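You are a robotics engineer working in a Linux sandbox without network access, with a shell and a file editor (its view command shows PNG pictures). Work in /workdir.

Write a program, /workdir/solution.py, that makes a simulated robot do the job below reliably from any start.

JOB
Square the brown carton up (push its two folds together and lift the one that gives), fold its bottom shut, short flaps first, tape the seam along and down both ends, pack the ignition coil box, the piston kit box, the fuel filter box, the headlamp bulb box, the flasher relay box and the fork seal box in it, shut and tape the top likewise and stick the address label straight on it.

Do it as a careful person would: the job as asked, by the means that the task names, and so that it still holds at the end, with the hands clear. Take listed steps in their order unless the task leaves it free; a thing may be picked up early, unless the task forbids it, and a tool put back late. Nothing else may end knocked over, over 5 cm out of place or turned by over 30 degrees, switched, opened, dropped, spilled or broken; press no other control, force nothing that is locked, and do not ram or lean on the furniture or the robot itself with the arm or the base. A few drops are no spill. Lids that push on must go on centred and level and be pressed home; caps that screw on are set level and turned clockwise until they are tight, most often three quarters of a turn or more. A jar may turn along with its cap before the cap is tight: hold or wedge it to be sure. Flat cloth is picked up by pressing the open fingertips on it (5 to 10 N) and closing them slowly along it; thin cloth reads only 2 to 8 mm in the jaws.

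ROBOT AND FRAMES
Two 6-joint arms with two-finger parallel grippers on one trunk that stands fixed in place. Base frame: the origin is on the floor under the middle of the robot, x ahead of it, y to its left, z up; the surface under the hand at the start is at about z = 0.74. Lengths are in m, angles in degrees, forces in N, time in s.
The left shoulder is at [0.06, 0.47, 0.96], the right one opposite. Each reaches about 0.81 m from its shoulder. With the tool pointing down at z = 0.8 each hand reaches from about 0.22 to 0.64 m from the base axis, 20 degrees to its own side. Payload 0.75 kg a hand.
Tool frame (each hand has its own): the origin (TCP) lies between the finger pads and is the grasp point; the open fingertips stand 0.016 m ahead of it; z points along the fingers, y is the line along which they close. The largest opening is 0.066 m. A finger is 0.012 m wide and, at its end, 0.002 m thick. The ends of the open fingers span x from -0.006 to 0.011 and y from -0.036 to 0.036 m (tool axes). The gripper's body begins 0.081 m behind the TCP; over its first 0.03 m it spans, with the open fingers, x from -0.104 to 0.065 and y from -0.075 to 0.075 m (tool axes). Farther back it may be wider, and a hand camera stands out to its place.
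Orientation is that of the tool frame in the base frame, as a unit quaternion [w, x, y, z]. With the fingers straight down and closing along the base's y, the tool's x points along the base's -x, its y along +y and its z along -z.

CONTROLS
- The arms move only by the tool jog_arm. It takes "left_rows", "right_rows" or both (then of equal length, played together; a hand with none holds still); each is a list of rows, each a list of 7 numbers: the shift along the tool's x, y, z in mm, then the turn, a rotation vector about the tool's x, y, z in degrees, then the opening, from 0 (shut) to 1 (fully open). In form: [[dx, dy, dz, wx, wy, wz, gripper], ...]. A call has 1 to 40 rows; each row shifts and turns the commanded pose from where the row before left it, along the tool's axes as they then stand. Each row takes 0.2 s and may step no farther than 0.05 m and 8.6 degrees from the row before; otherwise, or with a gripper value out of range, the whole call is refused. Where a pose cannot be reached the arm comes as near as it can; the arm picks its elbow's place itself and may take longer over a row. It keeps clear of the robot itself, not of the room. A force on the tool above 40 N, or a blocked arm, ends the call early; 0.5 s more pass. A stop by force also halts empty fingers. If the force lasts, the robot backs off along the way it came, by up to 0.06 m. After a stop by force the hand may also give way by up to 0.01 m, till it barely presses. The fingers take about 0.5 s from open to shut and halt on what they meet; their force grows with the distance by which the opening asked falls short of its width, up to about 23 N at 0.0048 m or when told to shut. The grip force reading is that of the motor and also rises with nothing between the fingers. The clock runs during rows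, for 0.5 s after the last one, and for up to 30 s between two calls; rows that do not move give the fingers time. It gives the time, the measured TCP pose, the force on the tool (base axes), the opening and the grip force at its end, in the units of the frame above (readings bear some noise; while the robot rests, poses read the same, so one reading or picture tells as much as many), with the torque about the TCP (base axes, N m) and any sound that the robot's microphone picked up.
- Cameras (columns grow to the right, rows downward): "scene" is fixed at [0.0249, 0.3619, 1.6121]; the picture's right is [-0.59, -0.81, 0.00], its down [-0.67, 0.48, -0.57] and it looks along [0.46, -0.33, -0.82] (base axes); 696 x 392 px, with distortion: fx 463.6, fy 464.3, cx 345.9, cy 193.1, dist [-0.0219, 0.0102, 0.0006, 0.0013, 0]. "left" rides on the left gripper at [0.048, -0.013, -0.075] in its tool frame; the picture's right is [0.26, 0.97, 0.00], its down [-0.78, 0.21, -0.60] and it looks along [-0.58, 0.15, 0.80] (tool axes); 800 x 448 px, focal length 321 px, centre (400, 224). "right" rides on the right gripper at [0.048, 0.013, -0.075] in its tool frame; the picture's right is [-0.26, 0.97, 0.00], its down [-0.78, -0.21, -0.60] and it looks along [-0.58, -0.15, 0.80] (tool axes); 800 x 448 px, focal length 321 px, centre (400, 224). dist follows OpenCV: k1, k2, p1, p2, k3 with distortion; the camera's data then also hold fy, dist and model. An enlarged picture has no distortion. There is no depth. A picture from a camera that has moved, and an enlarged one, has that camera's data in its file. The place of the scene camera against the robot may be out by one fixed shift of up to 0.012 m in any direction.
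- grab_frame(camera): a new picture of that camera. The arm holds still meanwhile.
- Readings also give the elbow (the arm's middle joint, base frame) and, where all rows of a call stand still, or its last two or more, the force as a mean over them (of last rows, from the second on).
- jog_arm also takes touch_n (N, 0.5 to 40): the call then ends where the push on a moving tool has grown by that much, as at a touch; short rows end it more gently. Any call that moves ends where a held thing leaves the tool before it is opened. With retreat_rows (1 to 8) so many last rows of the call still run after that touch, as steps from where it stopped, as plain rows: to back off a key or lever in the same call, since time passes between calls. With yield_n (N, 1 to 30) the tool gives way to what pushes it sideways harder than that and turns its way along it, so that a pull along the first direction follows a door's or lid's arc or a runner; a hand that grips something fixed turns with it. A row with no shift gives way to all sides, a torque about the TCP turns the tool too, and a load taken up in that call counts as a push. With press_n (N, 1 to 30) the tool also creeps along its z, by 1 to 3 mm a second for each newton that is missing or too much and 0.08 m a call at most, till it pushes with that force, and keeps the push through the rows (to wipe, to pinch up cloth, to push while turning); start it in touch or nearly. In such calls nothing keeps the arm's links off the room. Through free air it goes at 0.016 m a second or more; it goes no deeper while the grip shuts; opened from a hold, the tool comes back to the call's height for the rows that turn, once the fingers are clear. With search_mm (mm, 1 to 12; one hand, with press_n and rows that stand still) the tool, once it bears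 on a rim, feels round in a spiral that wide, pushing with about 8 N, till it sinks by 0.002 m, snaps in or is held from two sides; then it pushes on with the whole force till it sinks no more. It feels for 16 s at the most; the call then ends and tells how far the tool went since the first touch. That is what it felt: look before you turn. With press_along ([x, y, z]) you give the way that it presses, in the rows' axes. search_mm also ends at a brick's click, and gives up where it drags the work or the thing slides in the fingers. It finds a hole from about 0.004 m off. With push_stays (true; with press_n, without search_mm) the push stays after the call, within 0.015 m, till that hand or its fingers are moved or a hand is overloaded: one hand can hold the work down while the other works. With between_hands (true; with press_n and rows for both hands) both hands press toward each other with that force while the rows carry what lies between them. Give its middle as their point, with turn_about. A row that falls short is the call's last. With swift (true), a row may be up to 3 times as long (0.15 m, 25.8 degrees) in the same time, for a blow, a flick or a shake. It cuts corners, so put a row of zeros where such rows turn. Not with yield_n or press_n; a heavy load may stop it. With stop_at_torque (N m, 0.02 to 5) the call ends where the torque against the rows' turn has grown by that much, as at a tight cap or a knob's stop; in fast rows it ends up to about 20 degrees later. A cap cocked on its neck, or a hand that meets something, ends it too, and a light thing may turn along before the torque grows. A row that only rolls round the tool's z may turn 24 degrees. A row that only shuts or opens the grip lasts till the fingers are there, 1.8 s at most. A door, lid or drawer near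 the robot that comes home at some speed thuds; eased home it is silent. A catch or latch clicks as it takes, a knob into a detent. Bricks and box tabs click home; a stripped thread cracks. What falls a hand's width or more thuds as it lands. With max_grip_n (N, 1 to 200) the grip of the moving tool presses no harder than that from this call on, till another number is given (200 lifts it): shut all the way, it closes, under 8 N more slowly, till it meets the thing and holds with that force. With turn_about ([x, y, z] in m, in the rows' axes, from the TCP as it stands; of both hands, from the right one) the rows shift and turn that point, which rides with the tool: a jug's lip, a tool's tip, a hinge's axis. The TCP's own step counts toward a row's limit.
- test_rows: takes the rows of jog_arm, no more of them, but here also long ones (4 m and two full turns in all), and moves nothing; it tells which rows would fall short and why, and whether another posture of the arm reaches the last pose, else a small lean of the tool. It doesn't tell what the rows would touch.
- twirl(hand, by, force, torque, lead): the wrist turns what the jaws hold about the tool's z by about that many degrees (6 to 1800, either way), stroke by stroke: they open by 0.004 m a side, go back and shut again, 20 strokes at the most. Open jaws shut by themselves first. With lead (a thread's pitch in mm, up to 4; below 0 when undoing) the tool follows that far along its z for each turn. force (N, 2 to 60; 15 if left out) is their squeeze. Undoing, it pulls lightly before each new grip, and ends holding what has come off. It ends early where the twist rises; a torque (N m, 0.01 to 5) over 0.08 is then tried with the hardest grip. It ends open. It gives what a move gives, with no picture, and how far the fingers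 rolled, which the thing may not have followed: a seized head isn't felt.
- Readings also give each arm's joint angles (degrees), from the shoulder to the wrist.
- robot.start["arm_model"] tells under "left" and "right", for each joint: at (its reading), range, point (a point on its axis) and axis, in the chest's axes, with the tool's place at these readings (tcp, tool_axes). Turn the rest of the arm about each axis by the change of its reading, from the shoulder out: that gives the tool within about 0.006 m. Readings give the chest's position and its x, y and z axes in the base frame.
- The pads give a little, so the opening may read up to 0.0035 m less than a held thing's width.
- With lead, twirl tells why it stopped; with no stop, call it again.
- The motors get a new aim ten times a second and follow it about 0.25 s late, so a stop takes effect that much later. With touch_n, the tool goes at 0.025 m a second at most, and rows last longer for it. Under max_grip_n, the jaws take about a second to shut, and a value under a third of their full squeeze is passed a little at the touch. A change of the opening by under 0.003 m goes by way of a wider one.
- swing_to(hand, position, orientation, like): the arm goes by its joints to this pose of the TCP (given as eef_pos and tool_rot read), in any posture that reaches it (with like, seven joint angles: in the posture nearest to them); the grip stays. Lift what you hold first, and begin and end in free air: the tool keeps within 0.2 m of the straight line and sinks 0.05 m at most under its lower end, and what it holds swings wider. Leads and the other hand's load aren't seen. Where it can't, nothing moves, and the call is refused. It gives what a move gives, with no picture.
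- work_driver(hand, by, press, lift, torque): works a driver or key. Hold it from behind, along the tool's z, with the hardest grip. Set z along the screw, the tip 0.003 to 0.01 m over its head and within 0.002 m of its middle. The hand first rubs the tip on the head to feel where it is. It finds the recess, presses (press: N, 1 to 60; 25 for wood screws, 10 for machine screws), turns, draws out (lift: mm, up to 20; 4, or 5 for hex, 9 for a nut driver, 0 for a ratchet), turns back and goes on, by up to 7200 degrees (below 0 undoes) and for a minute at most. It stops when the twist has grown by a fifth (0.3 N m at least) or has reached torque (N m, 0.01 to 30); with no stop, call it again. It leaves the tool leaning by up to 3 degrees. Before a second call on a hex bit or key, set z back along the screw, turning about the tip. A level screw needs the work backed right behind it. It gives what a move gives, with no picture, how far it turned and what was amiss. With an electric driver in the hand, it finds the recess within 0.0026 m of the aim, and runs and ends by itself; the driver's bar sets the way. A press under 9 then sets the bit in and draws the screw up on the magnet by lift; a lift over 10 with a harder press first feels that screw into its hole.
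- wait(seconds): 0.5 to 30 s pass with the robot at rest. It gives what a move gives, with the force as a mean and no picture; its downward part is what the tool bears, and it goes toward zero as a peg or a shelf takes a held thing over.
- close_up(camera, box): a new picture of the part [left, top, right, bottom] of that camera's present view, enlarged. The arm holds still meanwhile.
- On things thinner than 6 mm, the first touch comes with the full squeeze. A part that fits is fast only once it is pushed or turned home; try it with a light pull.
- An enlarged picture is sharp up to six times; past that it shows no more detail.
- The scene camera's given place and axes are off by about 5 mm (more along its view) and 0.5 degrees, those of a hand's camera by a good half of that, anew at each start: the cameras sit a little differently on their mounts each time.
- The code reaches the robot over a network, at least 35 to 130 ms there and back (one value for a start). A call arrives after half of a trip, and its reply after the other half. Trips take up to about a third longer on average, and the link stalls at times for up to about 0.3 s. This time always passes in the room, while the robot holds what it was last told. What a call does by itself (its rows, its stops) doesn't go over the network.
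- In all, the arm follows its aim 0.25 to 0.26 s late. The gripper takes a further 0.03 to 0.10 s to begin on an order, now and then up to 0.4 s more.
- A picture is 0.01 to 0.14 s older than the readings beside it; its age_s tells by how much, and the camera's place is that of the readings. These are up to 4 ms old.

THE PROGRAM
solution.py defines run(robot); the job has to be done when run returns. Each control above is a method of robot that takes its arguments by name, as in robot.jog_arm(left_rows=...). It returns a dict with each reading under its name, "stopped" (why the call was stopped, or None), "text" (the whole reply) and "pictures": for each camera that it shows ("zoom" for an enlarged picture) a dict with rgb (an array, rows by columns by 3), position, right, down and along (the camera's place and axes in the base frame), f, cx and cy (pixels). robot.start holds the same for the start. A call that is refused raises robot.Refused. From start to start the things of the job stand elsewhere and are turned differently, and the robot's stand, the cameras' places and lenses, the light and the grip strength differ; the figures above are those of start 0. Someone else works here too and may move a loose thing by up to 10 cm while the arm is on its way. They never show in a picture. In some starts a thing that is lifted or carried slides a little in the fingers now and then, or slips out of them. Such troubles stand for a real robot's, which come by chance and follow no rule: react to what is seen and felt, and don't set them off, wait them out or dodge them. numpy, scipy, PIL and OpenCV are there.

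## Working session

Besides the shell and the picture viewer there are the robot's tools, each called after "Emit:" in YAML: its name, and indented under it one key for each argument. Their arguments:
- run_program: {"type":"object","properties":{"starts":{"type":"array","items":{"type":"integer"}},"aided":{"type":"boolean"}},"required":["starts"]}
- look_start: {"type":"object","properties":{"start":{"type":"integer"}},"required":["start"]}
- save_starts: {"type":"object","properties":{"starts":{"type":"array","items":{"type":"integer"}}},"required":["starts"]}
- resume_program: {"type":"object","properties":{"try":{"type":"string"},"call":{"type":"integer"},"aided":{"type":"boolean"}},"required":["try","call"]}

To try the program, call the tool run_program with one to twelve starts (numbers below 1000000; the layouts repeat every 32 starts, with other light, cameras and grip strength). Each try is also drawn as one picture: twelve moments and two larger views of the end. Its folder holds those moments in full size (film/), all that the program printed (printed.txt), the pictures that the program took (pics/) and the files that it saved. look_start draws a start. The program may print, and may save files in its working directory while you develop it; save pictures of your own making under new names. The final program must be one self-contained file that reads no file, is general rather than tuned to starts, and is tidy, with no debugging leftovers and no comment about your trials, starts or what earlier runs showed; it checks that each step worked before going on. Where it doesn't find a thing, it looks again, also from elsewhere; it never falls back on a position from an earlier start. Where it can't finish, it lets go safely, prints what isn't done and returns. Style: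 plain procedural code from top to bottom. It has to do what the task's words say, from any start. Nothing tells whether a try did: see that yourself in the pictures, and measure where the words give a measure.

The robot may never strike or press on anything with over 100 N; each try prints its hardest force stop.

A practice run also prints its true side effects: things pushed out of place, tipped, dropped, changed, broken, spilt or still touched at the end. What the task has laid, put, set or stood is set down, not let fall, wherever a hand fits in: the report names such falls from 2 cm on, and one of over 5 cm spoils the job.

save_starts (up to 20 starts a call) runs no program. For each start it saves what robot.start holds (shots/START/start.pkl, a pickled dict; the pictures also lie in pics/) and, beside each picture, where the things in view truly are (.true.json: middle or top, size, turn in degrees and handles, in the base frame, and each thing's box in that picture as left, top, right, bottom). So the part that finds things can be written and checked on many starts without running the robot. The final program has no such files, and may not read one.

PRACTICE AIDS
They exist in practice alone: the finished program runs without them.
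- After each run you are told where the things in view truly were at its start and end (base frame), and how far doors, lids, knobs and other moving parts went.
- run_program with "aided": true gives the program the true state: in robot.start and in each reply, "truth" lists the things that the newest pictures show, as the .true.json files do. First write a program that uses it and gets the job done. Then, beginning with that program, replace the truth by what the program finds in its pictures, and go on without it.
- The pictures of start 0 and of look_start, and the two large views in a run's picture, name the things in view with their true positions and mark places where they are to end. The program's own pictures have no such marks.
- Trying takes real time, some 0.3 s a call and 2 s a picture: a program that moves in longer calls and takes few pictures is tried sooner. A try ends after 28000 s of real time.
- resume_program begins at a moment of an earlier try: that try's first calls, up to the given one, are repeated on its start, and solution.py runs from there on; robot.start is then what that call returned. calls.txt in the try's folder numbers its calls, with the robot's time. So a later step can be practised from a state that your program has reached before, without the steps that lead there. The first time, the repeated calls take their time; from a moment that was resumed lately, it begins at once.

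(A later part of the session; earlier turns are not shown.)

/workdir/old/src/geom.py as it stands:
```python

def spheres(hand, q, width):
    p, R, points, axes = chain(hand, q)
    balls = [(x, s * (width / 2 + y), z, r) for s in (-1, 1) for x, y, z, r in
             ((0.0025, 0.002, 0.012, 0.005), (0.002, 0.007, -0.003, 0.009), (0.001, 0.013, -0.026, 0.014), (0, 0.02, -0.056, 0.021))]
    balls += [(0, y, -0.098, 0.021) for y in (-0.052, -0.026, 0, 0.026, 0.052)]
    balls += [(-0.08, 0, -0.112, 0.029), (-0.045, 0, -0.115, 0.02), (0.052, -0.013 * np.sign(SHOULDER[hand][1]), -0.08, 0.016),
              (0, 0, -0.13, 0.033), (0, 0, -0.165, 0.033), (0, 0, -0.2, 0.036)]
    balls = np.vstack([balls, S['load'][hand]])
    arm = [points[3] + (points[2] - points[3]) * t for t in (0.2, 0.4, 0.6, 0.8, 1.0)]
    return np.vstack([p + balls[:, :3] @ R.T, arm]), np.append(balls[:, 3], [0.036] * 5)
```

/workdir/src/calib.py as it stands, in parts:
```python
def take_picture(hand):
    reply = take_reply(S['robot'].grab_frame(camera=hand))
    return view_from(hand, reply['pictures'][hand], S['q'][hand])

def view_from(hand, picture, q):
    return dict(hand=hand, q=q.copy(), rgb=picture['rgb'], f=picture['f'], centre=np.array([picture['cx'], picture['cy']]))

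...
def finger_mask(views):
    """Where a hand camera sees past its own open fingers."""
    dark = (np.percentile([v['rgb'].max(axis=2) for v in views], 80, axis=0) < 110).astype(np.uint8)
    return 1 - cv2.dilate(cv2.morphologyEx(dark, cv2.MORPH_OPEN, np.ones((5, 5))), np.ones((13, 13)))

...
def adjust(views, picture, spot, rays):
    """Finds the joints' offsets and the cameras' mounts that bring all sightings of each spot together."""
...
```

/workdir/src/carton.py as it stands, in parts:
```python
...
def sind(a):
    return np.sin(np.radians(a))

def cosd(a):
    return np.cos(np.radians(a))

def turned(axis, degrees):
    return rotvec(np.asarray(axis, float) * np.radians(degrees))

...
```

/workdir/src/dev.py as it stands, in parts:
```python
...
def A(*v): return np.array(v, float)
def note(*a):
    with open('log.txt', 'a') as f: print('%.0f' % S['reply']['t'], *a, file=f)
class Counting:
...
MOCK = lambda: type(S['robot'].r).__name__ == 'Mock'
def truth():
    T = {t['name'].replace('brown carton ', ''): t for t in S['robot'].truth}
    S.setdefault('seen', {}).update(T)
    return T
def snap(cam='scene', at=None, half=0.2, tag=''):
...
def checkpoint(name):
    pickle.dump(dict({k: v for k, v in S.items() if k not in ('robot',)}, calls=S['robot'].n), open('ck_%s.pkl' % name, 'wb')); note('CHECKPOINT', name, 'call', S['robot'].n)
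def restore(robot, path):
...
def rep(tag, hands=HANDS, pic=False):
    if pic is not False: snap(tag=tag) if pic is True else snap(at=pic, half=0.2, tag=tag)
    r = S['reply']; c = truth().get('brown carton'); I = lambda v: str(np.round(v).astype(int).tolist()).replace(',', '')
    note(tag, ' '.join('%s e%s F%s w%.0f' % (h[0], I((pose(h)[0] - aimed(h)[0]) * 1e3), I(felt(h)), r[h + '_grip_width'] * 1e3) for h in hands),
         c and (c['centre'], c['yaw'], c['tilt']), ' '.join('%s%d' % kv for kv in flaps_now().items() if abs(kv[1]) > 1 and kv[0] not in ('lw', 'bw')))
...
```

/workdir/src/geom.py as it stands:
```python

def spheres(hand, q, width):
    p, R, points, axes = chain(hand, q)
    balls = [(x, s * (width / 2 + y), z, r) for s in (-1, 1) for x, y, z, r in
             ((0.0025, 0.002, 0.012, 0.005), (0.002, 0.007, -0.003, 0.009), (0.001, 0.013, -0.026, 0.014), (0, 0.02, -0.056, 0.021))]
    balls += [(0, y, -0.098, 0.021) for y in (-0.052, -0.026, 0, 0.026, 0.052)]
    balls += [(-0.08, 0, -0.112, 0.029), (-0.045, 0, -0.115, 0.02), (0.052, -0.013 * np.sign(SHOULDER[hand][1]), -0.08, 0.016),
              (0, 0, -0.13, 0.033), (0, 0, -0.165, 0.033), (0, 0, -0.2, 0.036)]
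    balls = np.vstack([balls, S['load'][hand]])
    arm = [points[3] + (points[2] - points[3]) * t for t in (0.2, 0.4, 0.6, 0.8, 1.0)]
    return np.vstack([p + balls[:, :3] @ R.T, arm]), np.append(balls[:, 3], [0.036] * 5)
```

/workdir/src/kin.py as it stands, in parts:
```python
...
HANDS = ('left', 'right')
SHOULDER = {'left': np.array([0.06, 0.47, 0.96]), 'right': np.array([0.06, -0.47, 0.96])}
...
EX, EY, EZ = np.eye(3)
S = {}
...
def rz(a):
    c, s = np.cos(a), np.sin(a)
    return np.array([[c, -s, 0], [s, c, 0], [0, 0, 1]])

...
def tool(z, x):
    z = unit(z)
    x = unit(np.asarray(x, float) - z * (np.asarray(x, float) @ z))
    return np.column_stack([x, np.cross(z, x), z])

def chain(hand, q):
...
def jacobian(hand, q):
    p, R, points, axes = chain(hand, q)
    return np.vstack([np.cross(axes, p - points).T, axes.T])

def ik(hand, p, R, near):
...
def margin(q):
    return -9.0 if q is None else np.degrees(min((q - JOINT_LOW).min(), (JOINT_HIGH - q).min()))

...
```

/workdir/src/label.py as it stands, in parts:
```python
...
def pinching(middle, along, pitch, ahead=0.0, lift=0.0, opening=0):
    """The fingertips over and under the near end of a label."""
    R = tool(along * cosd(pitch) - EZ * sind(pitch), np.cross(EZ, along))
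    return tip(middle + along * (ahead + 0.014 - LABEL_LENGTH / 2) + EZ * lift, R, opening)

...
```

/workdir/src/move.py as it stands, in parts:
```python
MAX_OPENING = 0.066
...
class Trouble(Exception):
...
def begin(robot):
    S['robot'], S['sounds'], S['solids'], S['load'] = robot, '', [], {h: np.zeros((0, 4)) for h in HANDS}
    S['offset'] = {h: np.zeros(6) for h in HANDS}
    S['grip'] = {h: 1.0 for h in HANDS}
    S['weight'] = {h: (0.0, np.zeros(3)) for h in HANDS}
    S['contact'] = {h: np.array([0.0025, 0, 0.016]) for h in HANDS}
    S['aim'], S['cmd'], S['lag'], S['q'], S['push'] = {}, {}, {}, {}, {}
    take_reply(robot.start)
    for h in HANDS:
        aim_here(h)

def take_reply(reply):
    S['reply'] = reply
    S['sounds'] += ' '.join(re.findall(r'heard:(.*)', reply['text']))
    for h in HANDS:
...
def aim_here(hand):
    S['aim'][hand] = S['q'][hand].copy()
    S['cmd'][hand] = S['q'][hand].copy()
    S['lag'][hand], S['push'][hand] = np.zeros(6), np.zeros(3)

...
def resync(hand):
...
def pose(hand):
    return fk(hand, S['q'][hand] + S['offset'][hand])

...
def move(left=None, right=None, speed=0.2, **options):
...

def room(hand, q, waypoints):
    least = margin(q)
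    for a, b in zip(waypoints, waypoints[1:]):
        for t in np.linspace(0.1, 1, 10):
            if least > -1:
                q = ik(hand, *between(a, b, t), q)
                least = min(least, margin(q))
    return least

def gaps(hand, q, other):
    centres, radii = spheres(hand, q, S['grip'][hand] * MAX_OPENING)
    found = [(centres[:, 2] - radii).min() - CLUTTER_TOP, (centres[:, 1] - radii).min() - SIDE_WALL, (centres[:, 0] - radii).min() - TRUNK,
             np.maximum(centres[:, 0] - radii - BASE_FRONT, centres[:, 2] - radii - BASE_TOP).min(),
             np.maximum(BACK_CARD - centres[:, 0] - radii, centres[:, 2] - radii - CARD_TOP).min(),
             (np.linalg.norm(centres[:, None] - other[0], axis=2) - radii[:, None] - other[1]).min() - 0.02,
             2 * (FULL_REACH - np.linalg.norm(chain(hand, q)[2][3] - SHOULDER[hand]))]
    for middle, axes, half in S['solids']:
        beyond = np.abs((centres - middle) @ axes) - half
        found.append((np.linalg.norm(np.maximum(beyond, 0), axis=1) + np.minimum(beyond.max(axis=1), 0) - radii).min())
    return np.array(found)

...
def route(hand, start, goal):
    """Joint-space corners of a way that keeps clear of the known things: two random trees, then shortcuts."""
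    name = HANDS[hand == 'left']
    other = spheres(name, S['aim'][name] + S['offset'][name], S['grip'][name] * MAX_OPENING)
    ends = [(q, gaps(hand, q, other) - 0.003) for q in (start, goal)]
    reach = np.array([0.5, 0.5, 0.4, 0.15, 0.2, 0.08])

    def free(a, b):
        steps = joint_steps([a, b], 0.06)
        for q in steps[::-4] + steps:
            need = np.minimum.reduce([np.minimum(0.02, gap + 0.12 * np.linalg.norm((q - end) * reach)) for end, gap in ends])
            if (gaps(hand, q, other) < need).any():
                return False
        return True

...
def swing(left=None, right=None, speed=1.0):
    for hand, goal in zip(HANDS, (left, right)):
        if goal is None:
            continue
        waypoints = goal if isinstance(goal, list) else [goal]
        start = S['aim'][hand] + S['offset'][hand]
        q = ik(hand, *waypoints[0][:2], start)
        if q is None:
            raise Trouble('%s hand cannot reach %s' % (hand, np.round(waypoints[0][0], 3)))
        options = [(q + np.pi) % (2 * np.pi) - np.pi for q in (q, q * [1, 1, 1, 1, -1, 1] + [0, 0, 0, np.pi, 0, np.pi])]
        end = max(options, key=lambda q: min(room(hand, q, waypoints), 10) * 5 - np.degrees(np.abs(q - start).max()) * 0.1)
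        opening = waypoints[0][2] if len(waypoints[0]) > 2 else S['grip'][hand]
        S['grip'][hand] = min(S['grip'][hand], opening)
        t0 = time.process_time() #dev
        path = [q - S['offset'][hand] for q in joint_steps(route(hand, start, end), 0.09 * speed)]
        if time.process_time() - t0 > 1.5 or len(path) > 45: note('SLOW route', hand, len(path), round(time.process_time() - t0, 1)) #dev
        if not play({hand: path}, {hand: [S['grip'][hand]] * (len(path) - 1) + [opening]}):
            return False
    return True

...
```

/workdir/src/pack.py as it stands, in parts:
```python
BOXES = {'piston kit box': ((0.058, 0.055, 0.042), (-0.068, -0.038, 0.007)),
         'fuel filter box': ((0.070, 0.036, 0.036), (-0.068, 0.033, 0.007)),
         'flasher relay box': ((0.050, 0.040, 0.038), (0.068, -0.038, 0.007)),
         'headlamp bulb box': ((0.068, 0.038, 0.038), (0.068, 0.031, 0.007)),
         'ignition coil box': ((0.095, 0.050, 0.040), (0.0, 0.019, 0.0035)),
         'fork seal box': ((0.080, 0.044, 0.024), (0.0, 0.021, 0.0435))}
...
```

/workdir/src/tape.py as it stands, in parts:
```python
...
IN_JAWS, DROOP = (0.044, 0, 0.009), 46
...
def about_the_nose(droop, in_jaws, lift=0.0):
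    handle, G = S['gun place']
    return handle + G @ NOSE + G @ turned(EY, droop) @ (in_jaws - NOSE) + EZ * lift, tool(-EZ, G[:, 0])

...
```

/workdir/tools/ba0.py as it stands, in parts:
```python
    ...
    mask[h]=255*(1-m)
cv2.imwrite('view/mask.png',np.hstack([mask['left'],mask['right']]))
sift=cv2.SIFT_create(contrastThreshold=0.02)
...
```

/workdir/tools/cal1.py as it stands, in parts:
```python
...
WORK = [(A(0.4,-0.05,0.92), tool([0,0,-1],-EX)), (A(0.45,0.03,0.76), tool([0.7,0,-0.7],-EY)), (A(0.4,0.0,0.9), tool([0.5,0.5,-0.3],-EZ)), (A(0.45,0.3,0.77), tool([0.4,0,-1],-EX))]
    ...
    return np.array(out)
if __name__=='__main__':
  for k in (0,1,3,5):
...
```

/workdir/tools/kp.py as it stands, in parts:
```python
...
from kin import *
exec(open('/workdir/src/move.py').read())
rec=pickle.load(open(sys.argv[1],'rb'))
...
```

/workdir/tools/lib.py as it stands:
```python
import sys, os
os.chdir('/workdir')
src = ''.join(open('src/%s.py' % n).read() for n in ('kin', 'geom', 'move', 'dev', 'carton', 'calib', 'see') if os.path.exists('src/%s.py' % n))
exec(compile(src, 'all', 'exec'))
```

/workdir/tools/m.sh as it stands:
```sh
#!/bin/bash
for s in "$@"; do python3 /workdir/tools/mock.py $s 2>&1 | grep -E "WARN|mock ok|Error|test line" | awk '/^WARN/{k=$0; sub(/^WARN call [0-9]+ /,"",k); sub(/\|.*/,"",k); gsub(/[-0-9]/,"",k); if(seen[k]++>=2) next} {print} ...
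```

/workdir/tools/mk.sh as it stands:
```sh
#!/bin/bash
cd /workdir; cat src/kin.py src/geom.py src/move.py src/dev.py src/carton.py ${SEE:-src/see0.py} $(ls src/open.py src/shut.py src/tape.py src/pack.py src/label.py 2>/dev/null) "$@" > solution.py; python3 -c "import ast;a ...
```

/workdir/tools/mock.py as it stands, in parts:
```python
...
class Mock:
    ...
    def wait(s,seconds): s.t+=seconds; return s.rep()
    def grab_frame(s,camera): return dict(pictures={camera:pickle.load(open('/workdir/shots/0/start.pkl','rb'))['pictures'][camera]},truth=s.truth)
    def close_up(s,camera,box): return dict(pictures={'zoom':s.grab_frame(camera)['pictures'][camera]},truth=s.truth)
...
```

```bash
cd /workdir && cat >> src/calib.py <<'EOF'

def looking(hand, eye, target, roll):
    """The hand's pose in which its camera, at the eye, has the target a little above the open fingers."""
    shift, turn = S['mount'][hand]
    R = tool(target - eye, EZ - EX * 0.5) @ turned(EZ, roll + 90) @ turned(EX, -14) @ turn.T
    return eye - R @ shift, R, 1

def postures(hand, goal):
    q = ik(hand, *goal[:2], np.zeros(6))
    return [] if q is None else [(q + np.pi) % (2 * np.pi) - np.pi for q in (q, q * [1, 1, 1, 1, -1, 1] + [0, 0, 0, np.pi, 0, np.pi])]

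def look_at(hand, target, eye, rolls=range(0, 360, 20)):
    """A picture of the target from the eye's place, or from as near to it as the arm gets."""
    other, here, dice = arm_spheres(HANDS[hand == 'left']), S['aim'][hand] + S['offset'][hand], np.random.default_rng(0)
    for spread in np.linspace(0, 0.15, 31):
        near = eye + dice.normal(0, spread, 3)
        goals = [looking(hand, near, target, roll) for roll in rolls]
        options = [(np.abs(q - here).max(), goal) for goal in goals for q in postures(hand, goal)
                   if margin(q) > 6 and abs(q[4]) > 0.25 and gaps(hand, q, other, 1).min() > 0.015]
        if options:
            swing(**{hand: min(options, key=lambda option: option[0])[1]})
            return take_picture(hand)
    raise Trouble('the %s camera gets no view' % hand)
EOF
python3 - <<'EOF'
import re
s=open('/workdir/src/move.py').read()
s=s.replace("""def gaps(hand, q, other):
    centres, radii = spheres(hand, q, S['grip'][hand] * MAX_OPENING)""","""def arm_spheres(hand):
    return spheres(hand, S['aim'][hand] + S['offset'][hand], S['grip'][hand] * MAX_OPENING)

def gaps(hand, q, other, opening):
    centres, radii = spheres(hand, q, opening * MAX_OPENING)""")
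s=s.replace("""    name = HANDS[hand == 'left']
    other = spheres(name, S['aim'][name] + S['offset'][name], S['grip'][name] * MAX_OPENING)
    ends = [(q, gaps(hand, q, other) - 0.003) for q in (start, goal)]""","""    other, opening = arm_spheres(HANDS[hand == 'left']), S['grip'][hand]
    ends = [(q, gaps(hand, q, other, opening) - 0.003) for q in (start, goal)]""")
s=s.replace("(gaps(hand, q, other) < need)","(gaps(hand, q, other, opening) < need)")
s=s.replace("""def room(hand, q, waypoints):""","""def postures(hand, goal):
    q = ik(hand, *goal[:2], np.zeros(6))
    return [] if q is None else [(q + np.pi) % (2 * np.pi) - np.pi for q in (q, q * [1, 1, 1, 1, -1, 1] + [0, 0, 0, np.pi, 0, np.pi])]

def room(hand, q, waypoints):""")
s=s.replace("""        q = ik(hand, *waypoints[0][:2], start)
        if q is None:
            raise Trouble('%s hand cannot reach %s' % (hand, np.round(waypoints[0][0], 3)))
        options = [(q + np.pi) % (2 * np.pi) - np.pi for q in (q, q * [1, 1, 1, 1, -1, 1] + [0, 0, 0, np.pi, 0, np.pi])]
""","""        options = [q for q in postures(hand, waypoints[0]) if margin(q) > -0.5]
        if not options:
            raise Trouble('%s hand cannot reach %s' % (hand, np.round(waypoints[0][0], 3)))
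""")
s=s.replace("""        aim_here(h)

def take_reply""","""        aim_here(h)
        (p, R), picture = pose(h), robot.start['pictures'][h]
        S['mount'][h] = R.T @ (picture['position'] - p), R.T @ tool(picture['along'], picture['right'])

def take_reply""")
s=s.replace("S['aim'], S['cmd'], S['lag'], S['q'], S['push'] = {}, {}, {}, {}, {}","S['aim'], S['cmd'], S['lag'], S['q'], S['push'], S['mount'] = {}, {}, {}, {}, {}, {}")
open('/workdir/src/move.py','w').write(s)
s=open('/workdir/src/calib.py').read()
s=re.sub(r"def postures.*?\n\n","",s,flags=re.S)
open('/workdir/src/calib.py','w').write(s)
EOF
cat > tools/design.py <<'EOF'
exec(open('/workdir/tools/cal1.py').read().split("if __name__")[0])
class R_: start=pickle.load(open('shots/0/start.pkl','rb'))
begin(R_)
B=pickle.load(open('runs/006_start3/ba.pkl','rb')); X=B['X'][B['good']]
clear=cv2.imread('view/mask.png',0); clear={'left':clear[:,:800],'right':clear[:,800:]}
rng=np.random.default_rng(1); far=(np.array([[5.,5,5]]),np.array([0.1]))
def rate(h,q):
    p,R,j,a=chain(h,q); c=p+R@S['mount'][h][0]; J=np.zeros((6,31)); o=12*HANDS.index(h)
    J[:,o:o+12]=np.hstack([np.vstack([np.cross(a,c-j).T,a.T]),np.kron(np.eye(2),R)])
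    d=c-[.4,0,.9]; J[:3,24:27]=np.eye(3); J[:3,27:30]=np.cross(np.eye(3),d).T; J[3:,27:30]=np.eye(3); J[:3,30]=d
    return J/np.array([.0012]*3+[.003]*3)[:,None], c, R@S['mount'][h][1]
C=[]
while len(C)<1500:
    eye=np.round(rng.uniform([0.2,-0.05,0.95],[0.5,0.5,1.2]),2); tg=np.round(rng.uniform([0.38,-0.15,0.76],[0.65,0.45,0.76])/0.05)*0.05; tg[2]=0.76; roll=int(rng.integers(-11,13))*15
    if np.linalg.norm(eye-tg)<0.25: continue
    Js=[]
    for h,m in zip(HANDS,(1,-1)):
        g=looking(h,eye*[1,m,1],tg*[1,m,1],roll*m); qs=[q for q in postures(h,g) if margin(q)>10 and abs(q[4])>0.3 and gaps(h,q,far,1).min()>0.04]
        if not qs: break
        q=min(qs,key=lambda q:abs(q[3]))
        if abs(q[3])>np.radians(100): break
        J,c,Cm=rate(h,q); P=(X-c)@Cm; uv=(P[:,:2]/P[:,2:]*321+[400,224]).astype(int); ok=(P[:,2]>0.1)&(uv>=0).all(1)&(uv<[800,448]).all(1); ok[ok]=clear[h][uv[ok,1],uv[ok,0]]>0
        if ok.mean()<0.42: break
        Js.append((J,q))
    else: C.append((eye,tg,roll,Js))
W=[]
for h in HANDS:
    m=np.diag([1,1 if h=='left' else -1,1])
    for p,R in WORK:
        q=ik(h,m@p,m@R@m,np.zeros(6))
        if q is not None: J=np.zeros((6,31)); o=12*HANDS.index(h); J[:,o:o+6]=jacobian(h,q); W+= [J[:3],J[3:]*0.15]
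W=np.vstack(W)
H=np.diag(np.r_[np.tile([0.015,0.012,0.012,0.04,0.025,0.05]+[0.003]*3+[0.005]*3,2),np.ones(7)]**-2); info=[sum(J.T@J for J,q in c[3]) for c in C]; sel=[]
cost=lambda H: np.sqrt(np.trace(W@np.linalg.solve(H,W.T))/len(W)*2)*1e3
for k in range(12+24):
    if len(sel)==12: sel.pop(0)
    H0=H+sum(info[i] for i in sel); sel.append(min((i for i in range(len(C)) if i not in sel),key=lambda i:cost(H0+info[i])))
print(cost(H+sum(info[i] for i in sel)), 'random', cost(H+sum(info[:12])))
import itertools
Q=np.array([C[i][3][0][1] for i in sel]); D=np.abs(Q[:,None]-Q).max(2); order=list(range(12)); L=lambda o:sum(D[a,b] for a,b in zip(o,o[1:]))
for _ in range(20):
    for i,j in itertools.combinations(range(13),2):
        o=order[:i]+order[i:j][::-1]+order[j:]
        if L(o)<L(order): order=o
for o in order:
    e,t,r,Js=C[sel[o]]; print((*e.round(2).tolist(),*t[:2].round(2).tolist(),r), np.degrees(Js[0][1]).round())
print(np.degrees(L(order)))
EOF
python3 tools/design.py
```

```text
0.740228861444846 random 1.1367790653609817
(0.43, 0.43, 0.96, 0.65, -0.1, 180) [  0.   2.  36. -72.  42. 157.]
(0.33, 0.09, 1.17, 0.55, 0.1, -30) [-68.  33. -43.  44. 105.  65.]
(0.31, 0.03, 1.11, 0.65, 0.1, -30) [-74.  44. -43.  61. 102.  63.]
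(0.29, 0.06, 1.04, 0.65, 0.2, -15) [-75.  41. -19.  67. 101.  50.]
(0.21, 0.04, 0.95, 0.6, 0.25, -105) [-77.  47. -30.  44. 109. -43.]
(0.25, -0.02, 1.19, 0.5, -0.15, 45) [-63.  15. -24.  -2.  62. -96.]
(0.25, -0.05, 1.08, 0.55, -0.15, 75) [ -68.   19.   -6.   23.   35. -121.]
(0.28, 0.33, 1.0, 0.6, -0.15, 45) [  -2.    2.   54.   87.  -71. -136.]
(0.28, 0.1, 0.98, 0.65, -0.1, 15) [ -63.   20.   42.  -26.  -56. -123.]
(0.48, 0.43, 0.98, 0.65, -0.05, -150) [  -0.    6.   34.  -84.   38. -162.]
(0.5, 0.34, 1.09, 0.6, -0.05, -30) [  0.  19.  11. -81.  72. -45.]
(0.5, 0.39, 1.12, 0.6, -0.1, 75) [ -0.  34. -38. -50. 106.  23.]
828.0519060605245all:21: RuntimeWarning: invalid value encountered in divide
```

```bash
cd /workdir && sed -i 's/R = tool(target - eye, EZ - EX \* 0.5) @ turned(EZ, roll + 90) @ turned(EX, -14) @ turn.T/R = tool(target - eye, -EY) @ turned(EZ, roll) @ turned(EX, -14) @ turn.T/' src/calib.py && python3 tools/design.py; cat tools/mock.py | head -70
```

```text
0.7397881152121937 random 1.0272041934524307
(0.49, 0.38, 1.0, 0.65, -0.05, -60) [ -10.    5.   31.  -86.   28. -157.]
(0.21, -0.02, 1.17, 0.5, -0.15, 150) [-68.  20. -32.   3.  74. -73.]
(0.21, -0.01, 1.19, 0.45, -0.1, 150) [-67.  22. -39.  -1.  85. -75.]
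(0.21, -0.03, 1.15, 0.5, 0.0, 150) [-71.  29. -45.  13.  93. -82.]
(0.49, 0.4, 1.1, 0.45, -0.15, -150) [ -1.  35. -37. -49. 114.  39.]
(0.44, 0.4, 0.96, 0.6, -0.1, -105) [ -5.   5.  33. -68.  42. 152.]
(0.28, 0.02, 1.05, 0.55, 0.1, -60) [-76.  50. -43.  58. 106.  52.]
(0.32, 0.02, 1.0, 0.6, 0.1, -60) [-73.  56. -45.  63. 101.  47.]
(0.3, 0.05, 1.13, 0.65, 0.25, -45) [-74.  40. -36.  66. 110.  73.]
(0.3, 0.17, 0.95, 0.5, 0.1, -75) [-69.  22.  20.  66.  58.   4.]
(0.43, 0.39, 0.96, 0.6, -0.0, -75) [-11.   1.  45.  75. -27.  33.]
(0.49, 0.34, 1.0, 0.6, -0.1, 75) [ -0.  33.  14.  88. -80. 162.]
791.5785239625135
"""Kinematics-only stand-in for the robot: catches crashes and unreachable poses in experiment scripts."""
import sys, os, runpy, json, pickle, io, contextlib
sys.path.insert(0,'/workdir/src')
from kin import *
exec(open('/workdir/src/geom.py').read())
S['load']={h:np.zeros((0,4)) for h in HANDS}
class Mock:
    class Refused(Exception): pass
    def __init__(s, start=0):
        s.start=pickle.load(open(f'/workdir/shots/{start}/start.pkl','rb'))
        s.truth=json.load(open(f'/workdir/shots/{start}/pics/000_scene.true.json'))['things']+[dict(name='red tape gun',centre=[0.425,-0.278,0.769],yaw=3.0,tilt=0,handles=[[0.333,-0.301,0.769]])]
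        s.start['truth']=s.truth; s.t=0; s.n=0; s.g={h:1 for h in HANDS}
        s.T={h:(np.array(s.start[h+'_eef_pos']),quat_mat(s.start[h+'_tool_rot'])) for h in HANDS}; s.q={h:read_joints(h,s.start) for h in HANDS}
    def rep(s):
        r=dict(stopped=None,text='',t=s.t,truth=s.truth,pictures={})
        for h in HANDS:
            q=ik(h,*s.T[h],s.q[h]); s.q[h]=s.q[h] if q is None else q
            r[h+'_eef_pos']=list(s.T[h][0]); r[h+'_tool_rot']=Rot.from_matrix(s.T[h][1]).as_quat()[[3,0,1,2]].tolist()
            r[h+'_joint angles']=np.insert(np.degrees(s.q[h]*JOINT_SIGN[h])+[0,0,90,0,0,0],2,0).tolist()
            r[h+'_force']=[0,0,0]; r[h+'_wrist_torque']=[0,0,0]; r[h+'_grip_width']=max(0.02,s.g[h]*0.066); r[h+'_grasp_force']=0
        return r
    def jog_arm(s,left_rows=None,right_rows=None,**k):
        s.n+=1; worst={}
        for i in range(len(left_rows or right_rows)):
          for h,rows in zip(HANDS,(left_rows,right_rows)):
            if rows:
                r=rows[i]
                assert np.linalg.norm(r[:3])<=50 and np.linalg.norm(r[3:6])<=8.6 and 0<=r[6]<=1 and len(rows)<=40
                p,R=s.T[h]; s.T[h]=(p+R@np.array(r[:3])/1000,R@rotvec(np.radians(r[3:6]))); s.g[h]=r[6]
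                q=ik(h,*s.T[h],s.q[h]); 
                if q is None: worst[h+' reach']=-1; continue
                worst[h+' jump']=min(worst.get(h+' jump',99),35-np.degrees(np.abs(q-s.q[h]).max())); s.q[h]=q
          B={h:spheres(h,s.q[h],s.g[h]*0.066) for h in HANDS}
          v={'hands':1e3*(np.linalg.norm(B['left'][0][:,None]-B['right'][0][None],axis=2)-B['left'][1][:,None]-B['right'][1][None]).min()-8,
             'elbow':1e3*(chain('right',s.q['right'])[2][2][1]+0.53)}
          for h in HANDS:
              c,r=B[h]; body=np.ones(len(r),bool); body[[0,1,4,5]]=False
              v[h+' table']=1e3*(c[body,2]-r[body]-0.742).min(); v[h+' body']=1e3*(np.hypot(np.maximum(c[:,0]-0.2,0),np.maximum(c[:,2]-0.81,0))-r-0.008).min(); v[h+' stretch']=1e3*(0.596-np.linalg.norm(chain(h,s.q[h])[2][3]-SHOULDER[h])); v[h+' limit']=margin(s.q[h])-1; v[h+' q5']=abs(np.degrees(s.q[h][4]))-8
          for name,(c0,R0,half) in getattr(s,'obst',{}).items():
              for h in HANDS:
                  c,r=B[h]; body=np.ones(len(r),bool); body[[0,1,4,5]]=False
                  v[h+' '+name]=1e3*(np.linalg.norm(np.maximum(np.abs((c[body]-c0)@R0)-half,0),axis=1)-r[body]).min()
          for k_,x in v.items(): worst[k_]=min(worst.get(k_,1e9),x)
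        bad={k_:round(float(x)) for k_,x in worst.items() if x<0}
        if bad:
            import traceback
            fr=[f for f in traceback.extract_stack() if 'solution' in f.filename and f.name not in ('send','play','move','swing','grip','settle','call','roll','press_long_flap')]
            print('WARN call',s.n,bad,'|',fr[-1].name,fr[-1].line[:70],file=sys.stderr)
        s.t+=0.6+0.2*len(left_rows or right_rows); return s.rep()
    def swing_to(s,hand,position,orientation,like=None):
        s.T[hand]=(np.array(position),quat_mat(orientation))
        if like: s.q[hand]=read_joints(hand,{hand+'_joint angles':like})
        return s.rep()
    def wait(s,seconds): s.t+=seconds; return s.rep()
    def grab_frame(s,camera): return dict(pictures={camera:pickle.load(open('/workdir/shots/0/start.pkl','rb'))['pictures'][camera]},truth=s.truth)
    def close_up(s,camera,box): return dict(pictures={'zoom':s.grab_frame(camera)['pictures'][camera]},truth=s.truth)
if __name__=='__main__':
    os.makedirs('/tmp/mock',exist_ok=True); os.chdir('/tmp/mock')
    m=Mock(int(sys.argv[1]) if len(sys.argv)>1 else 0); buf=io.StringIO()
    try:
        with contextlib.redirect_stdout(buf): runpy.run_path('/workdir/solution.py')['run'](m)
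        print('mock ok, t=%.0f'%m.t)
    except Exception:
        import traceback; e=sys.exc_info(); print('Error',repr(e[1])[:200],[(f.name,f.line[:70]) for f in traceback.extract_tb(e[2]) if 'solution' in f.filename and f.name not in ('send','play','move','swing','grip','settle','route','run')][-2:])
```

```bash
cd /workdir && ls runs/072_start3/pics | head -8; head -5 runs/072_start3/calls.txt; sed -n '436,446p' runs/072_start3/calls.txt | cut -c1-120; df -h . | tail -1; du -sh runs; python3 -c "
import cv2,pickle,numpy as np,glob
r=pickle.load(open('runs/072_start3/rec.pkl','rb')); a=cv2.imdecode(r['pic']['rgb'],1)
for f in sorted(glob.glob('runs/072_start3/pics/*right.png')): print(f, np.abs(cv2.imread(f)[:,:,::-1].astype(int)-a).max())
"; cat tools/lg.sh
```

```text
494_scene.json
494_scene.png
496_scene.json
496_scene.png
502_right.json
502_right.png
505_right.json
505_right.png
1 0.8 s swing_to
2 1.5 s swing_to
3 4.2 s jog_arm
4 5.8 s jog_arm
5 7.5 s jog_arm
436 723.5 s grab_frame
437 725.1 s jog_arm
438 725.1 s grab_frame
439 731.4 s jog_arm
440 737.3 s jog_arm
441 738.7 s jog_arm
442 739.4 s jog_arm
443 740.1 s jog_arm
444 740.2 s grab_frame
445 741.6 s jog_arm
446 743.3 s jog_arm
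/dev/vda        252G  3.0G   79G   4% /
1.4G	runs
runs/072_start3/pics/502_right.png 0
runs/072_start3/pics/505_right.png 229
runs/072_start3/pics/508_right.png 224
runs/072_start3/pics/510_right.png 241
runs/072_start3/pics/514_right.png 231
runs/072_start3/pics/520_right.png 234
runs/072_start3/pics/546_right.png 233
#!/bin/bash
awk '/SOUND/{s=s" "$4$5$6; next} {print $0, s; s=""}' /workdir/runs/$1/log.txt | grep -v "${2:-@@@}" | cut -c1-${3:-170}
```

```bash
cd /workdir && python3 - <<'EOF'
s=open('src/calib.py').read()
s=s.replace("""    return view_from(hand, reply['pictures'][hand], S['q'][hand])
""","""    return dump(view_from(hand, reply['pictures'][hand], S['q'][hand])) #dev
    return view_from(hand, reply['pictures'][hand], S['q'][hand])
""")
s=s.replace("""def view_from(hand, picture, q):
    return dict(hand=hand, q=q.copy(),""","""def view_from(hand, picture, q):
    return dict(hand=hand, q=q.copy(), opening=S['reply'][hand + '_grip_width'],""")
s+='''
SURVEY = [(0.30, 0.30, 1.10, 0.50, 0.33, -30), (0.49, 0.38, 1.00, 0.65, -0.05, -60), (0.21, -0.02, 1.17, 0.50, -0.15, 150), (0.21, -0.03, 1.15, 0.50, 0.00, 150),
          (0.49, 0.40, 1.10, 0.45, -0.15, -150), (0.44, 0.40, 0.96, 0.60, -0.10, -105), (0.28, 0.02, 1.05, 0.55, 0.10, -60), (0.32, 0.02, 1.00, 0.60, 0.10, -60),
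          (0.30, 0.05, 1.13, 0.65, 0.25, -45), (0.30, 0.17, 0.95, 0.50, 0.10, -75), (0.43, 0.39, 0.96, 0.60, 0.00, -75), (0.49, 0.34, 1.00, 0.60, -0.10, 75)]

def park(*hands):
    for hand in hands:
        swing(**{hand: (np.array([0.27, 0.36 * np.sign(SHOULDER[hand][1]), 1.02]), tool(-EZ + EX * 0.2, -EX), 1)})

def calibrate():
    """Pictures from many postures tell how far the arms and their cameras are from where they are read."""
    views = []
    park('right')
    for hand, side in zip(HANDS, (1, -1)):
        for x, y, z, far, across, roll in SURVEY:
            views.append(look_at(hand, np.array([far, across * side, 0.76]), np.array([x, y * side, z]), [roll * side]))
        S['clear'][hand] = finger_mask(views[-len(SURVEY):])
        park(hand)
    matched = adjust(views, *find_tracks(views))
    note('calibrated', matched.astype(int).tolist(), [np.degrees(S['offset'][h]).round(1).tolist() for h in HANDS], (S['ba']['x'][24:].reshape(-1, 6).std(0) * 1e3).round(1)) #dev
    if min((matched.reshape(2, -1) >= 15).sum(axis=1)) < len(SURVEY) / 2:
        raise Trouble('the cameras show too little to calibrate the arms')
    S['views'] = views
'''
open('src/calib.py','w').write(s)
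s=open('src/move.py').read()
s=s.replace("S['push'], S['mount'] = {}, {}, {}, {}, {}, {}","S['push'], S['mount'], S['clear'] = {}, {}, {}, {}, {}, {}, {}")
open('src/move.py','w').write(s)
s=open('src/dev.py').read()
s+='''
def dump(view):
    if not MOCK():
        with open('views.pkl', 'ab') as f:
            pickle.dump(dict(view, rgb=cv2.imencode('.png', view['rgb'])[1], tag=S.get('tag', ''), t=S['reply']['t'], n=S['robot'].n, truth=S['robot'].truth, carton=S.get('carton'), gun=S.get('gun')), f)
        truth()
    return view
'''
s=s.replace("for k, v in S.items() if k not in ('robot',)}","for k, v in S.items() if k not in ('robot', 'views', 'ba')}")
open('src/dev.py','w').write(s)
s=open('tools/mock.py').read()
s=s.replace("def grab_frame(s,camera): return dict(pictures=","def grab_frame(s,camera): return dict(s.rep(),pictures=")
open('tools/mock.py','w').write(s)
s=open('tools/mk.sh').read()
s=s.replace("src/carton.py ","src/carton.py src/calib.py ")
open('tools/mk.sh','w').write(s)
EOF
cat > exp/e50.py <<'EOF'
def run(robot):
    begin(Counting(robot)); truth()
    for h in HANDS: resync(h)
    if MOCK():
        global adjust, find_tracks
        find_tracks = lambda v: (); adjust = lambda v: np.full(24, 50); S['ba'] = dict(x=np.zeros(60))
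    S['tag'] = 'survey'; calibrate(); checkpoint('calibrated')
    T = S['seen']; c = A(*T['brown carton']['centre']); yaw = T['brown carton']['yaw']; c = c + A(cosd(yaw), sind(yaw), 0) * 0.075
    S['tag'] = 'flat'
    look_at('left', c, c + [-0.08, 0.08, 0.32]); park('left')
    look_at('right', c, c + [-0.08, -0.08, 0.32])
    S['tag'] = 'gun'
    look_at('right', A(0.4, -0.31, 0.76), A(0.36, -0.31, 1.03))
    g = S['seen'].get('red tape gun')
    if g:
        S['gun place'] = A(*g['handles'][0]), rz(np.radians(g['yaw'])); S['tag'] = 'gunhover'
        swing(right=(*about_the_nose(0, A(*IN_JAWS), 0.1), 1)); take_picture('right')
    S['tag'] = 'label'
    look_at('right', A(0.48, -0.48, 0.8), A(0.4, -0.42, 1.03))
    l = S['seen'].get('address label')
    if l:
        m, al = A(*l['centre']), A(-sind(l['yaw']), cosd(l['yaw']), 0); S['tag'] = 'labelhover'
        try: swing(right=pinching(m, al, 35, -0.026, 0.06, 1)); take_picture('right')
        except Trouble as e: note('label', e)
    park('right')
    S['tag'] = 'tray'
    look_at('left', A(0.46, 0.3, 0.76), A(0.38, 0.3, 1.05))
    for name in BOXES:
        t = S['seen'][name]; S['tag'] = name; yaw = np.radians(t['yaw']); middle = A(*t['centre'])
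        (length, width, height), (u, n, floor) = BOXES[name]; B = rz(np.radians(138))
        axes = max((rz(yaw), rz(yaw + np.pi)), key=lambda a: a[:, 0] @ (-B[:, 1] * np.sign(n) - EX * 0.9))
        try: swing(left=(middle + EZ * 0.07 + axes @ [abs(n) - 0.025, 0, height / 2 + 0.002], axes @ tool([-sind(25), 0, -cosd(25)], EX), 1)); take_picture('left')
        except Trouble as e: note(name, e)
    park('left'); snap()
EOF
tools/mk.sh exp/e50.py; tools/m.sh 0 2 3 5 16 | grep -v 'q5\|test line'; cat /tmp/mock/log.txt | tail -12 | cut -c1-200
```

```text
mock ok, t=201
mock ok, t=182
mock ok, t=193
mock ok, t=197
mock ok, t=182
122 calibrated [50, 50, 50, 50, 50, 50, 50, 50, 50, 50, 50, 50, 50, 50, 50, 50, 50, 50, 50, 50, 50, 50, 50, 50] [[0.0, 0.0, 0.0, 0.0, 0.0, 0.0], [0.0, 0.0, 0.0, 0.0, 0.0, 0.0]] [0. 0. 0. 0. 0. 0.]
122 CHECKPOINT calibrated call 53
121 calibrated [50, 50, 50, 50, 50, 50, 50, 50, 50, 50, 50, 50, 50, 50, 50, 50, 50, 50, 50, 50, 50, 50, 50, 50] [[0.0, 0.0, 0.0, 0.0, 0.0, 0.0], [0.0, 0.0, 0.0, 0.0, 0.0, 0.0]] [0. 0. 0. 0. 0. 0.]
121 CHECKPOINT calibrated call 53
170 flasher relay box left hand cannot reach [0.579 0.204 0.854]
121 calibrated [50, 50, 50, 50, 50, 50, 50, 50, 50, 50, 50, 50, 50, 50, 50, 50, 50, 50, 50, 50, 50, 50, 50, 50] [[0.0, 0.0, 0.0, 0.0, 0.0, 0.0], [0.0, 0.0, 0.0, 0.0, 0.0, 0.0]] [0. 0. 0. 0. 0. 0.]
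121 CHECKPOINT calibrated call 53
122 calibrated [50, 50, 50, 50, 50, 50, 50, 50, 50, 50, 50, 50, 50, 50, 50, 50, 50, 50, 50, 50, 50, 50, 50, 50] [[0.0, 0.0, 0.0, 0.0, 0.0, 0.0], [0.0, 0.0, 0.0, 0.0, 0.0, 0.0]] [0. 0. 0. 0. 0. 0.]
122 CHECKPOINT calibrated call 53
123 calibrated [50, 50, 50, 50, 50, 50, 50, 50, 50, 50, 50, 50, 50, 50, 50, 50, 50, 50, 50, 50, 50, 50, 50, 50] [[0.0, 0.0, 0.0, 0.0, 0.0, 0.0], [0.0, 0.0, 0.0, 0.0, 0.0, 0.0]] [0. 0. 0. 0. 0. 0.]
123 CHECKPOINT calibrated call 53
171 flasher relay box left hand cannot reach [0.565 0.21  0.854]
```

Emit:
run_program:
  starts: [0,1,2,3,4,5,6,7,8,9,16,17]
  aided: true

```text
start 0: the program crashed; ended at 12 s after 5 calls; force stops 0; side effects: none; picture: runs/073_start0/film.png
truly, at the start (base frame, m): brown carton middle [0.494, 0.052, 0.742], turned -93.0 degrees; ignition coil box middle [0.557, 0.345, 0.764], turned -90.0 degrees; brown carton inside top [0.45, 0.055, 0.818], turned -93.0 degrees; piston kit box middle [0.37, 0.365, 0.765], turned -88.0 degrees; fuel filter box middle [0.462, 0.358, 0.762], turned -95.0 degrees; headlamp bulb box middle [0.458, 0.248, 0.763], turned -89.0 degrees; flasher relay box middle [0.552, 0.235, 0.763], turned -96.0 degrees; fork seal box middle [0.366, 0.259, 0.756], turned -94.0 degrees; address label middle [0.454, -0.464, 0.815], turned -107.0 degrees; brown carton back bottom flap middle [0.396, -0.092, 0.751], turned to 0.0 degrees (shut 90.0, open 0.0); order tray middle [0.46, 0.303, 0.746], turned -92.0 degrees; brown carton front bottom flap middle [0.405, 0.057, 0.742], turned to 0.0 degrees (shut 90.0, open 0.0); brown carton left bottom flap middle [0.411, 0.092, 0.748], turned to 0.0 degrees (shut 90.0, open 0.0);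 new pad pin middle [0.537, 0.508, 0.766], turned 35.0 degrees; brown carton back wall middle [0.485, -0.098, 0.751], turned to 178.0 degrees (shut 90.0, open 0.0); brown carton left wall middle [0.496, 0.087, 0.748], turned to 2.0 degrees (shut 90.0, open 0.0)
truly, at the end (base frame, m): brown carton middle [0.494, 0.052, 0.742], turned -93.0 degrees; ignition coil box middle [0.557, 0.345, 0.764], turned -90.0 degrees; piston kit box middle [0.37, 0.365, 0.765], turned -88.0 degrees; fuel filter box middle [0.462, 0.358, 0.762], turned -95.0 degrees; headlamp bulb box middle [0.458, 0.248, 0.763], turned -89.0 degrees; flasher relay box middle [0.552, 0.235, 0.763], turned -96.0 degrees; fork seal box middle [0.366, 0.259, 0.756], turned -94.0 degrees; address label middle [0.454, -0.464, 0.815], turned -107.0 degrees; red tape gun middle [0.425, -0.278, 0.769], turned 3.0 degrees; label feeder middle [0.479, -0.471, 0.777], turned -107.0 degrees; order tray middle [0.46, 0.303, 0.746], turned -92.0 degrees; brown carton right bottom flap middle [0.398, -0.128, 0.744], turned to -0.0 degrees (shut 90.0, open 0.0); brown carton left bottom flap middle [0.411, 0.092, 0.748], turned to 0.0 degrees (shut 90.0, open 0.0); brown carton left wall middle [0.496, 0.087, 0.748], turned to 2.0 degrees (shut 90.0, open 0.0); brown carton back bottom flap middle [0.396, -0.092, 0.751], turned to 0.0 degrees (shut 90.0, open 0.0); brown carton front bottom flap middle [0.405, 0.057, 0.742], turned to 0.0 degrees (shut 90.0, open 0.0)
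truly, parts that move: brown carton back bottom flap turns from 90 (shut) to 0 (open) degrees: 0 at the start, 0 to 0 on the way, 0 at the end; brown carton front bottom flap turns from 90 (shut) to 0 (open) degrees: 0 at the start, 0 to 0 on the way, 0 at the end; brown carton left bottom flap turns from 90 (shut) to 0 (open) degrees: 0 at the start, 0 to 0 on the way, 0 at the end; brown carton back wall turns from 90 (shut) to 0 (open) degrees: 178 at the start, 178 to 178 on the way, 178 at the end; brown carton left wall turns from 90 (shut) to 0 (open) degrees: 2 at the start, 2 to 2 on the way, 2 at the end; brown carton right bottom flap turns from 90 (shut) to 0 (open) degrees: -0 at the start, -0 to -0 on the way, -0 at the end
Traceback (most recent call last):
  File "solution.py", line 1031, in run
    S['tag'] = 'survey'; calibrate(); checkpoint('calibrated')
                         ~~~~~~~~~^^
  File "solution.py", line 645, in calibrate
    views.append(look_at(hand, np.array([far, across * side, 0.76]), np.array([x, y * side, z]), [roll * side]))
                 ~~~~~~~^^^^^^^^^^^^^^^^^^^^^^^^^^^^^^^^^^^^^^^^^^^^^^^^^^^^^^^^^^^^^^^^^^^^^^^^^^^^^^^^^^^^^^^
  File "solution.py", line 628, in look_at
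    return take_picture(hand)
  File "solution.py", line 528, in take_picture
    reply = take_reply(S['robot'].grab_frame(camera=hand))
  File "solution.py", line 127, in take_reply
    listed = read_joints(h, reply)
  File "solution.py", line 86, in read_joints
    a = np.array(reply[hand + '_joint angles'], float)[[0, 1, 3, 4, 5, 6]]
                 ~~~~~^^^^^^^^^^^^^^^^^^^^^^^^
KeyError: 'left_joint angles'

start 1: the program crashed; ended at 11 s after 5 calls; force stops 0; side effects: none; picture: runs/073_start1/film.png
truly, at the start (base frame, m): brown carton middle [0.46, 0.05, 0.742], turned -90.0 degrees; ignition coil box middle [0.557, 0.342, 0.764], turned -96.0 degrees; brown carton inside top [0.415, 0.05, 0.818], turned -90.0 degrees; piston kit box middle [0.374, 0.379, 0.765], turned -94.0 degrees; fuel filter box middle [0.464, 0.364, 0.762], turned -101.0 degrees; headlamp bulb box middle [0.45, 0.255, 0.763], turned -95.0 degrees; flasher relay box middle [0.543, 0.232, 0.763], turned -102.0 degrees; fork seal box middle [0.36, 0.274, 0.756], turned -100.0 degrees; address label middle [0.538, -0.474, 0.815], turned -98.0 degrees; order tray middle [0.457, 0.309, 0.746], turned -98.0 degrees; brown carton back bottom flap middle [0.371, -0.1, 0.751], turned to 0.0 degrees (shut 90.0, open 0.0); new pad pin middle [0.537, 0.508, 0.766], turned 35.0 degrees; brown carton front bottom flap middle [0.371, 0.05, 0.742], turned to 0.0 degrees (shut 90.0, open 0.0); brown carton left bottom flap middle [0.375, 0.085, 0.748], turned to 0.0 degrees (shut 90.0, open 0.0); brown carton left wall middle [0.46, 0.085, 0.748], turned to 2.0 degrees (shut 90.0, open 0.0); brown carton back wall middle [0.46, -0.1, 0.751], turned to 178.0 degrees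 (shut 90.0, open 0.0)
truly, at the end (base frame, m): brown carton middle [0.46, 0.05, 0.742], turned -90.0 degrees; ignition coil box middle [0.557, 0.342, 0.764], turned -96.0 degrees; brown carton inside top [0.415, 0.05, 0.818], turned -90.0 degrees; piston kit box middle [0.374, 0.379, 0.765], turned -94.0 degrees; fuel filter box middle [0.464, 0.364, 0.762], turned -101.0 degrees; headlamp bulb box middle [0.45, 0.255, 0.763], turned -95.0 degrees; flasher relay box middle [0.543, 0.232, 0.763], turned -102.0 degrees; fork seal box middle [0.36, 0.274, 0.756], turned -100.0 degrees; address label middle [0.538, -0.474, 0.815], turned -98.0 degrees; red tape gun middle [0.455, -0.307, 0.769], turned 7.0 degrees; brown carton right bottom flap middle [0.375, -0.135, 0.744], turned to -0.0 degrees (shut 90.0, open 0.0); order tray middle [0.457, 0.309, 0.746], turned -98.0 degrees; brown carton back bottom flap middle [0.371, -0.1, 0.751], turned to 0.0 degrees (shut 90.0, open 0.0); brown carton left bottom flap middle [0.375, 0.085, 0.748], turned to 0.0 degrees (shut 90.0, open 0.0); brown carton left wall middle [0.46, 0.085, 0.748], turned to 2.0 degrees (shut 90.0, open 0.0); label feeder middle [0.564, -0.477, 0.777], turned -98.0 degrees
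truly, parts that move: brown carton back bottom flap turns from 90 (shut) to 0 (open) degrees: 0 at the start, 0 to 0 on the way, 0 at the end; brown carton front bottom flap turns from 90 (shut) to 0 (open) degrees: 0 at the start, 0 to 0 on the way, 0 at the end; brown carton left bottom flap turns from 90 (shut) to 0 (open) degrees: 0 at the start, 0 to 0 on the way, 0 at the end; brown carton left wall turns from 90 (shut) to 0 (open) degrees: 2 at the start, 2 to 2 on the way, 2 at the end; brown carton back wall turns from 90 (shut) to 0 (open) degrees: 178 at the start, 178 to 178 on the way, 178 at the end; brown carton right bottom flap turns from 90 (shut) to 0 (open) degrees: -0 at the start, -0 to -0 on the way, -0 at the end
Traceback (most recent call last):
  File "solution.py", line 1031, in run
    S['tag'] = 'survey'; calibrate(); checkpoint('calibrated')
                         ~~~~~~~~~^^
  File "solution.py", line 645, in calibrate
    views.append(look_at(hand, np.array([far, across * side, 0.76]), np.array([x, y * side, z]), [roll * side]))
                 ~~~~~~~^^^^^^^^^^^^^^^^^^^^^^^^^^^^^^^^^^^^^^^^^^^^^^^^^^^^^^^^^^^^^^^^^^^^^^^^^^^^^^^^^^^^^^^
  File "solution.py", line 628, in look_at
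    return take_picture(hand)
  File "solution.py", line 528, in take_picture
    reply = take_reply(S['robot'].grab_frame(camera=hand))
  File "solution.py", line 127, in take_reply
    listed = read_joints(h, reply)
  File "solution.py", line 86, in read_joints
    a = np.array(reply[hand + '_joint angles'], float)[[0, 1, 3, 4, 5, 6]]
                 ~~~~~^^^^^^^^^^^^^^^^^^^^^^^^
KeyError: 'left_joint angles'

start 2: the program crashed; ended at 11 s after 5 calls; force stops 0; side effects: none; picture: runs/073_start2/film.png
truly, at the start (base frame, m): brown carton middle [0.52, 0.006, 0.742], turned 173.0 degrees; ignition coil box middle [0.588, 0.327, 0.764], turned -92.0 degrees; brown carton inside top [0.526, 0.051, 0.818], turned 173.0 degrees; piston kit box middle [0.402, 0.352, 0.765], turned -90.0 degrees; fuel filter box middle [0.494, 0.343, 0.762], turned -97.0 degrees; headlamp bulb box middle [0.487, 0.233, 0.763], turned -91.0 degrees; flasher relay box middle [0.581, 0.217, 0.763], turned -98.0 degrees; fork seal box middle [0.396, 0.246, 0.756], turned -96.0 degrees; address label middle [0.52, -0.469, 0.815], turned -101.0 degrees; order tray middle [0.491, 0.288, 0.746], turned -94.0 degrees; new pad pin middle [0.537, 0.508, 0.766], turned 35.0 degrees; brown carton back top flap middle [0.36, -0.063, 0.751], turned to 0.0 degrees (shut 90.0, open 0.0); new brake pad middle [0.6, 0.485, 0.783], turned -90.0 degrees; brown carton right wall middle [0.336, 0.03, 0.744], turned to 2.0 degrees (shut 90.0, open 0.0); brown carton back wall middle [0.371, 0.026, 0.751], turned to 178.0 degrees (shut 90.0, open 0.0); pad holder middle [0.575, 0.51, 0.753], turned -90.0 degrees
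truly, at the end (base frame, m): ignition coil box middle [0.588, 0.327, 0.764], turned -92.0 degrees; piston kit box middle [0.402, 0.352, 0.765], turned -90.0 degrees; fuel filter box middle [0.494, 0.343, 0.762], turned -97.0 degrees; headlamp bulb box middle [0.487, 0.233, 0.763], turned -91.0 degrees; flasher relay box middle [0.581, 0.217, 0.763], turned -98.0 degrees; fork seal box middle [0.396, 0.246, 0.756], turned -96.0 degrees; address label middle [0.52, -0.469, 0.815], turned -101.0 degrees; red tape gun middle [0.435, -0.261, 0.769], turned 12.0 degrees; brown carton back bottom flap middle [0.383, 0.114, 0.751], turned to 0.0 degrees (shut 90.0, open 0.0); order tray middle [0.491, 0.288, 0.746], turned -94.0 degrees; label feeder middle [0.545, -0.474, 0.777], turned -101.0 degrees; brown carton back top flap middle [0.36, -0.063, 0.751], turned to 0.0 degrees (shut 90.0, open 0.0); brown carton front bottom flap middle [0.531, 0.095, 0.742], turned to 0.0 degrees (shut 90.0, open 0.0); brown carton back wall middle [0.371, 0.026, 0.751], turned to 178.0 degrees (shut 90.0, open 0.0); brown carton right top flap middle [0.326, -0.054, 0.744], turned to -0.0 degrees (shut 90.0, open 0.0); brown carton right wall middle [0.336, 0.03, 0.744], turned to 2.0 degrees (shut 90.0, open 0.0)
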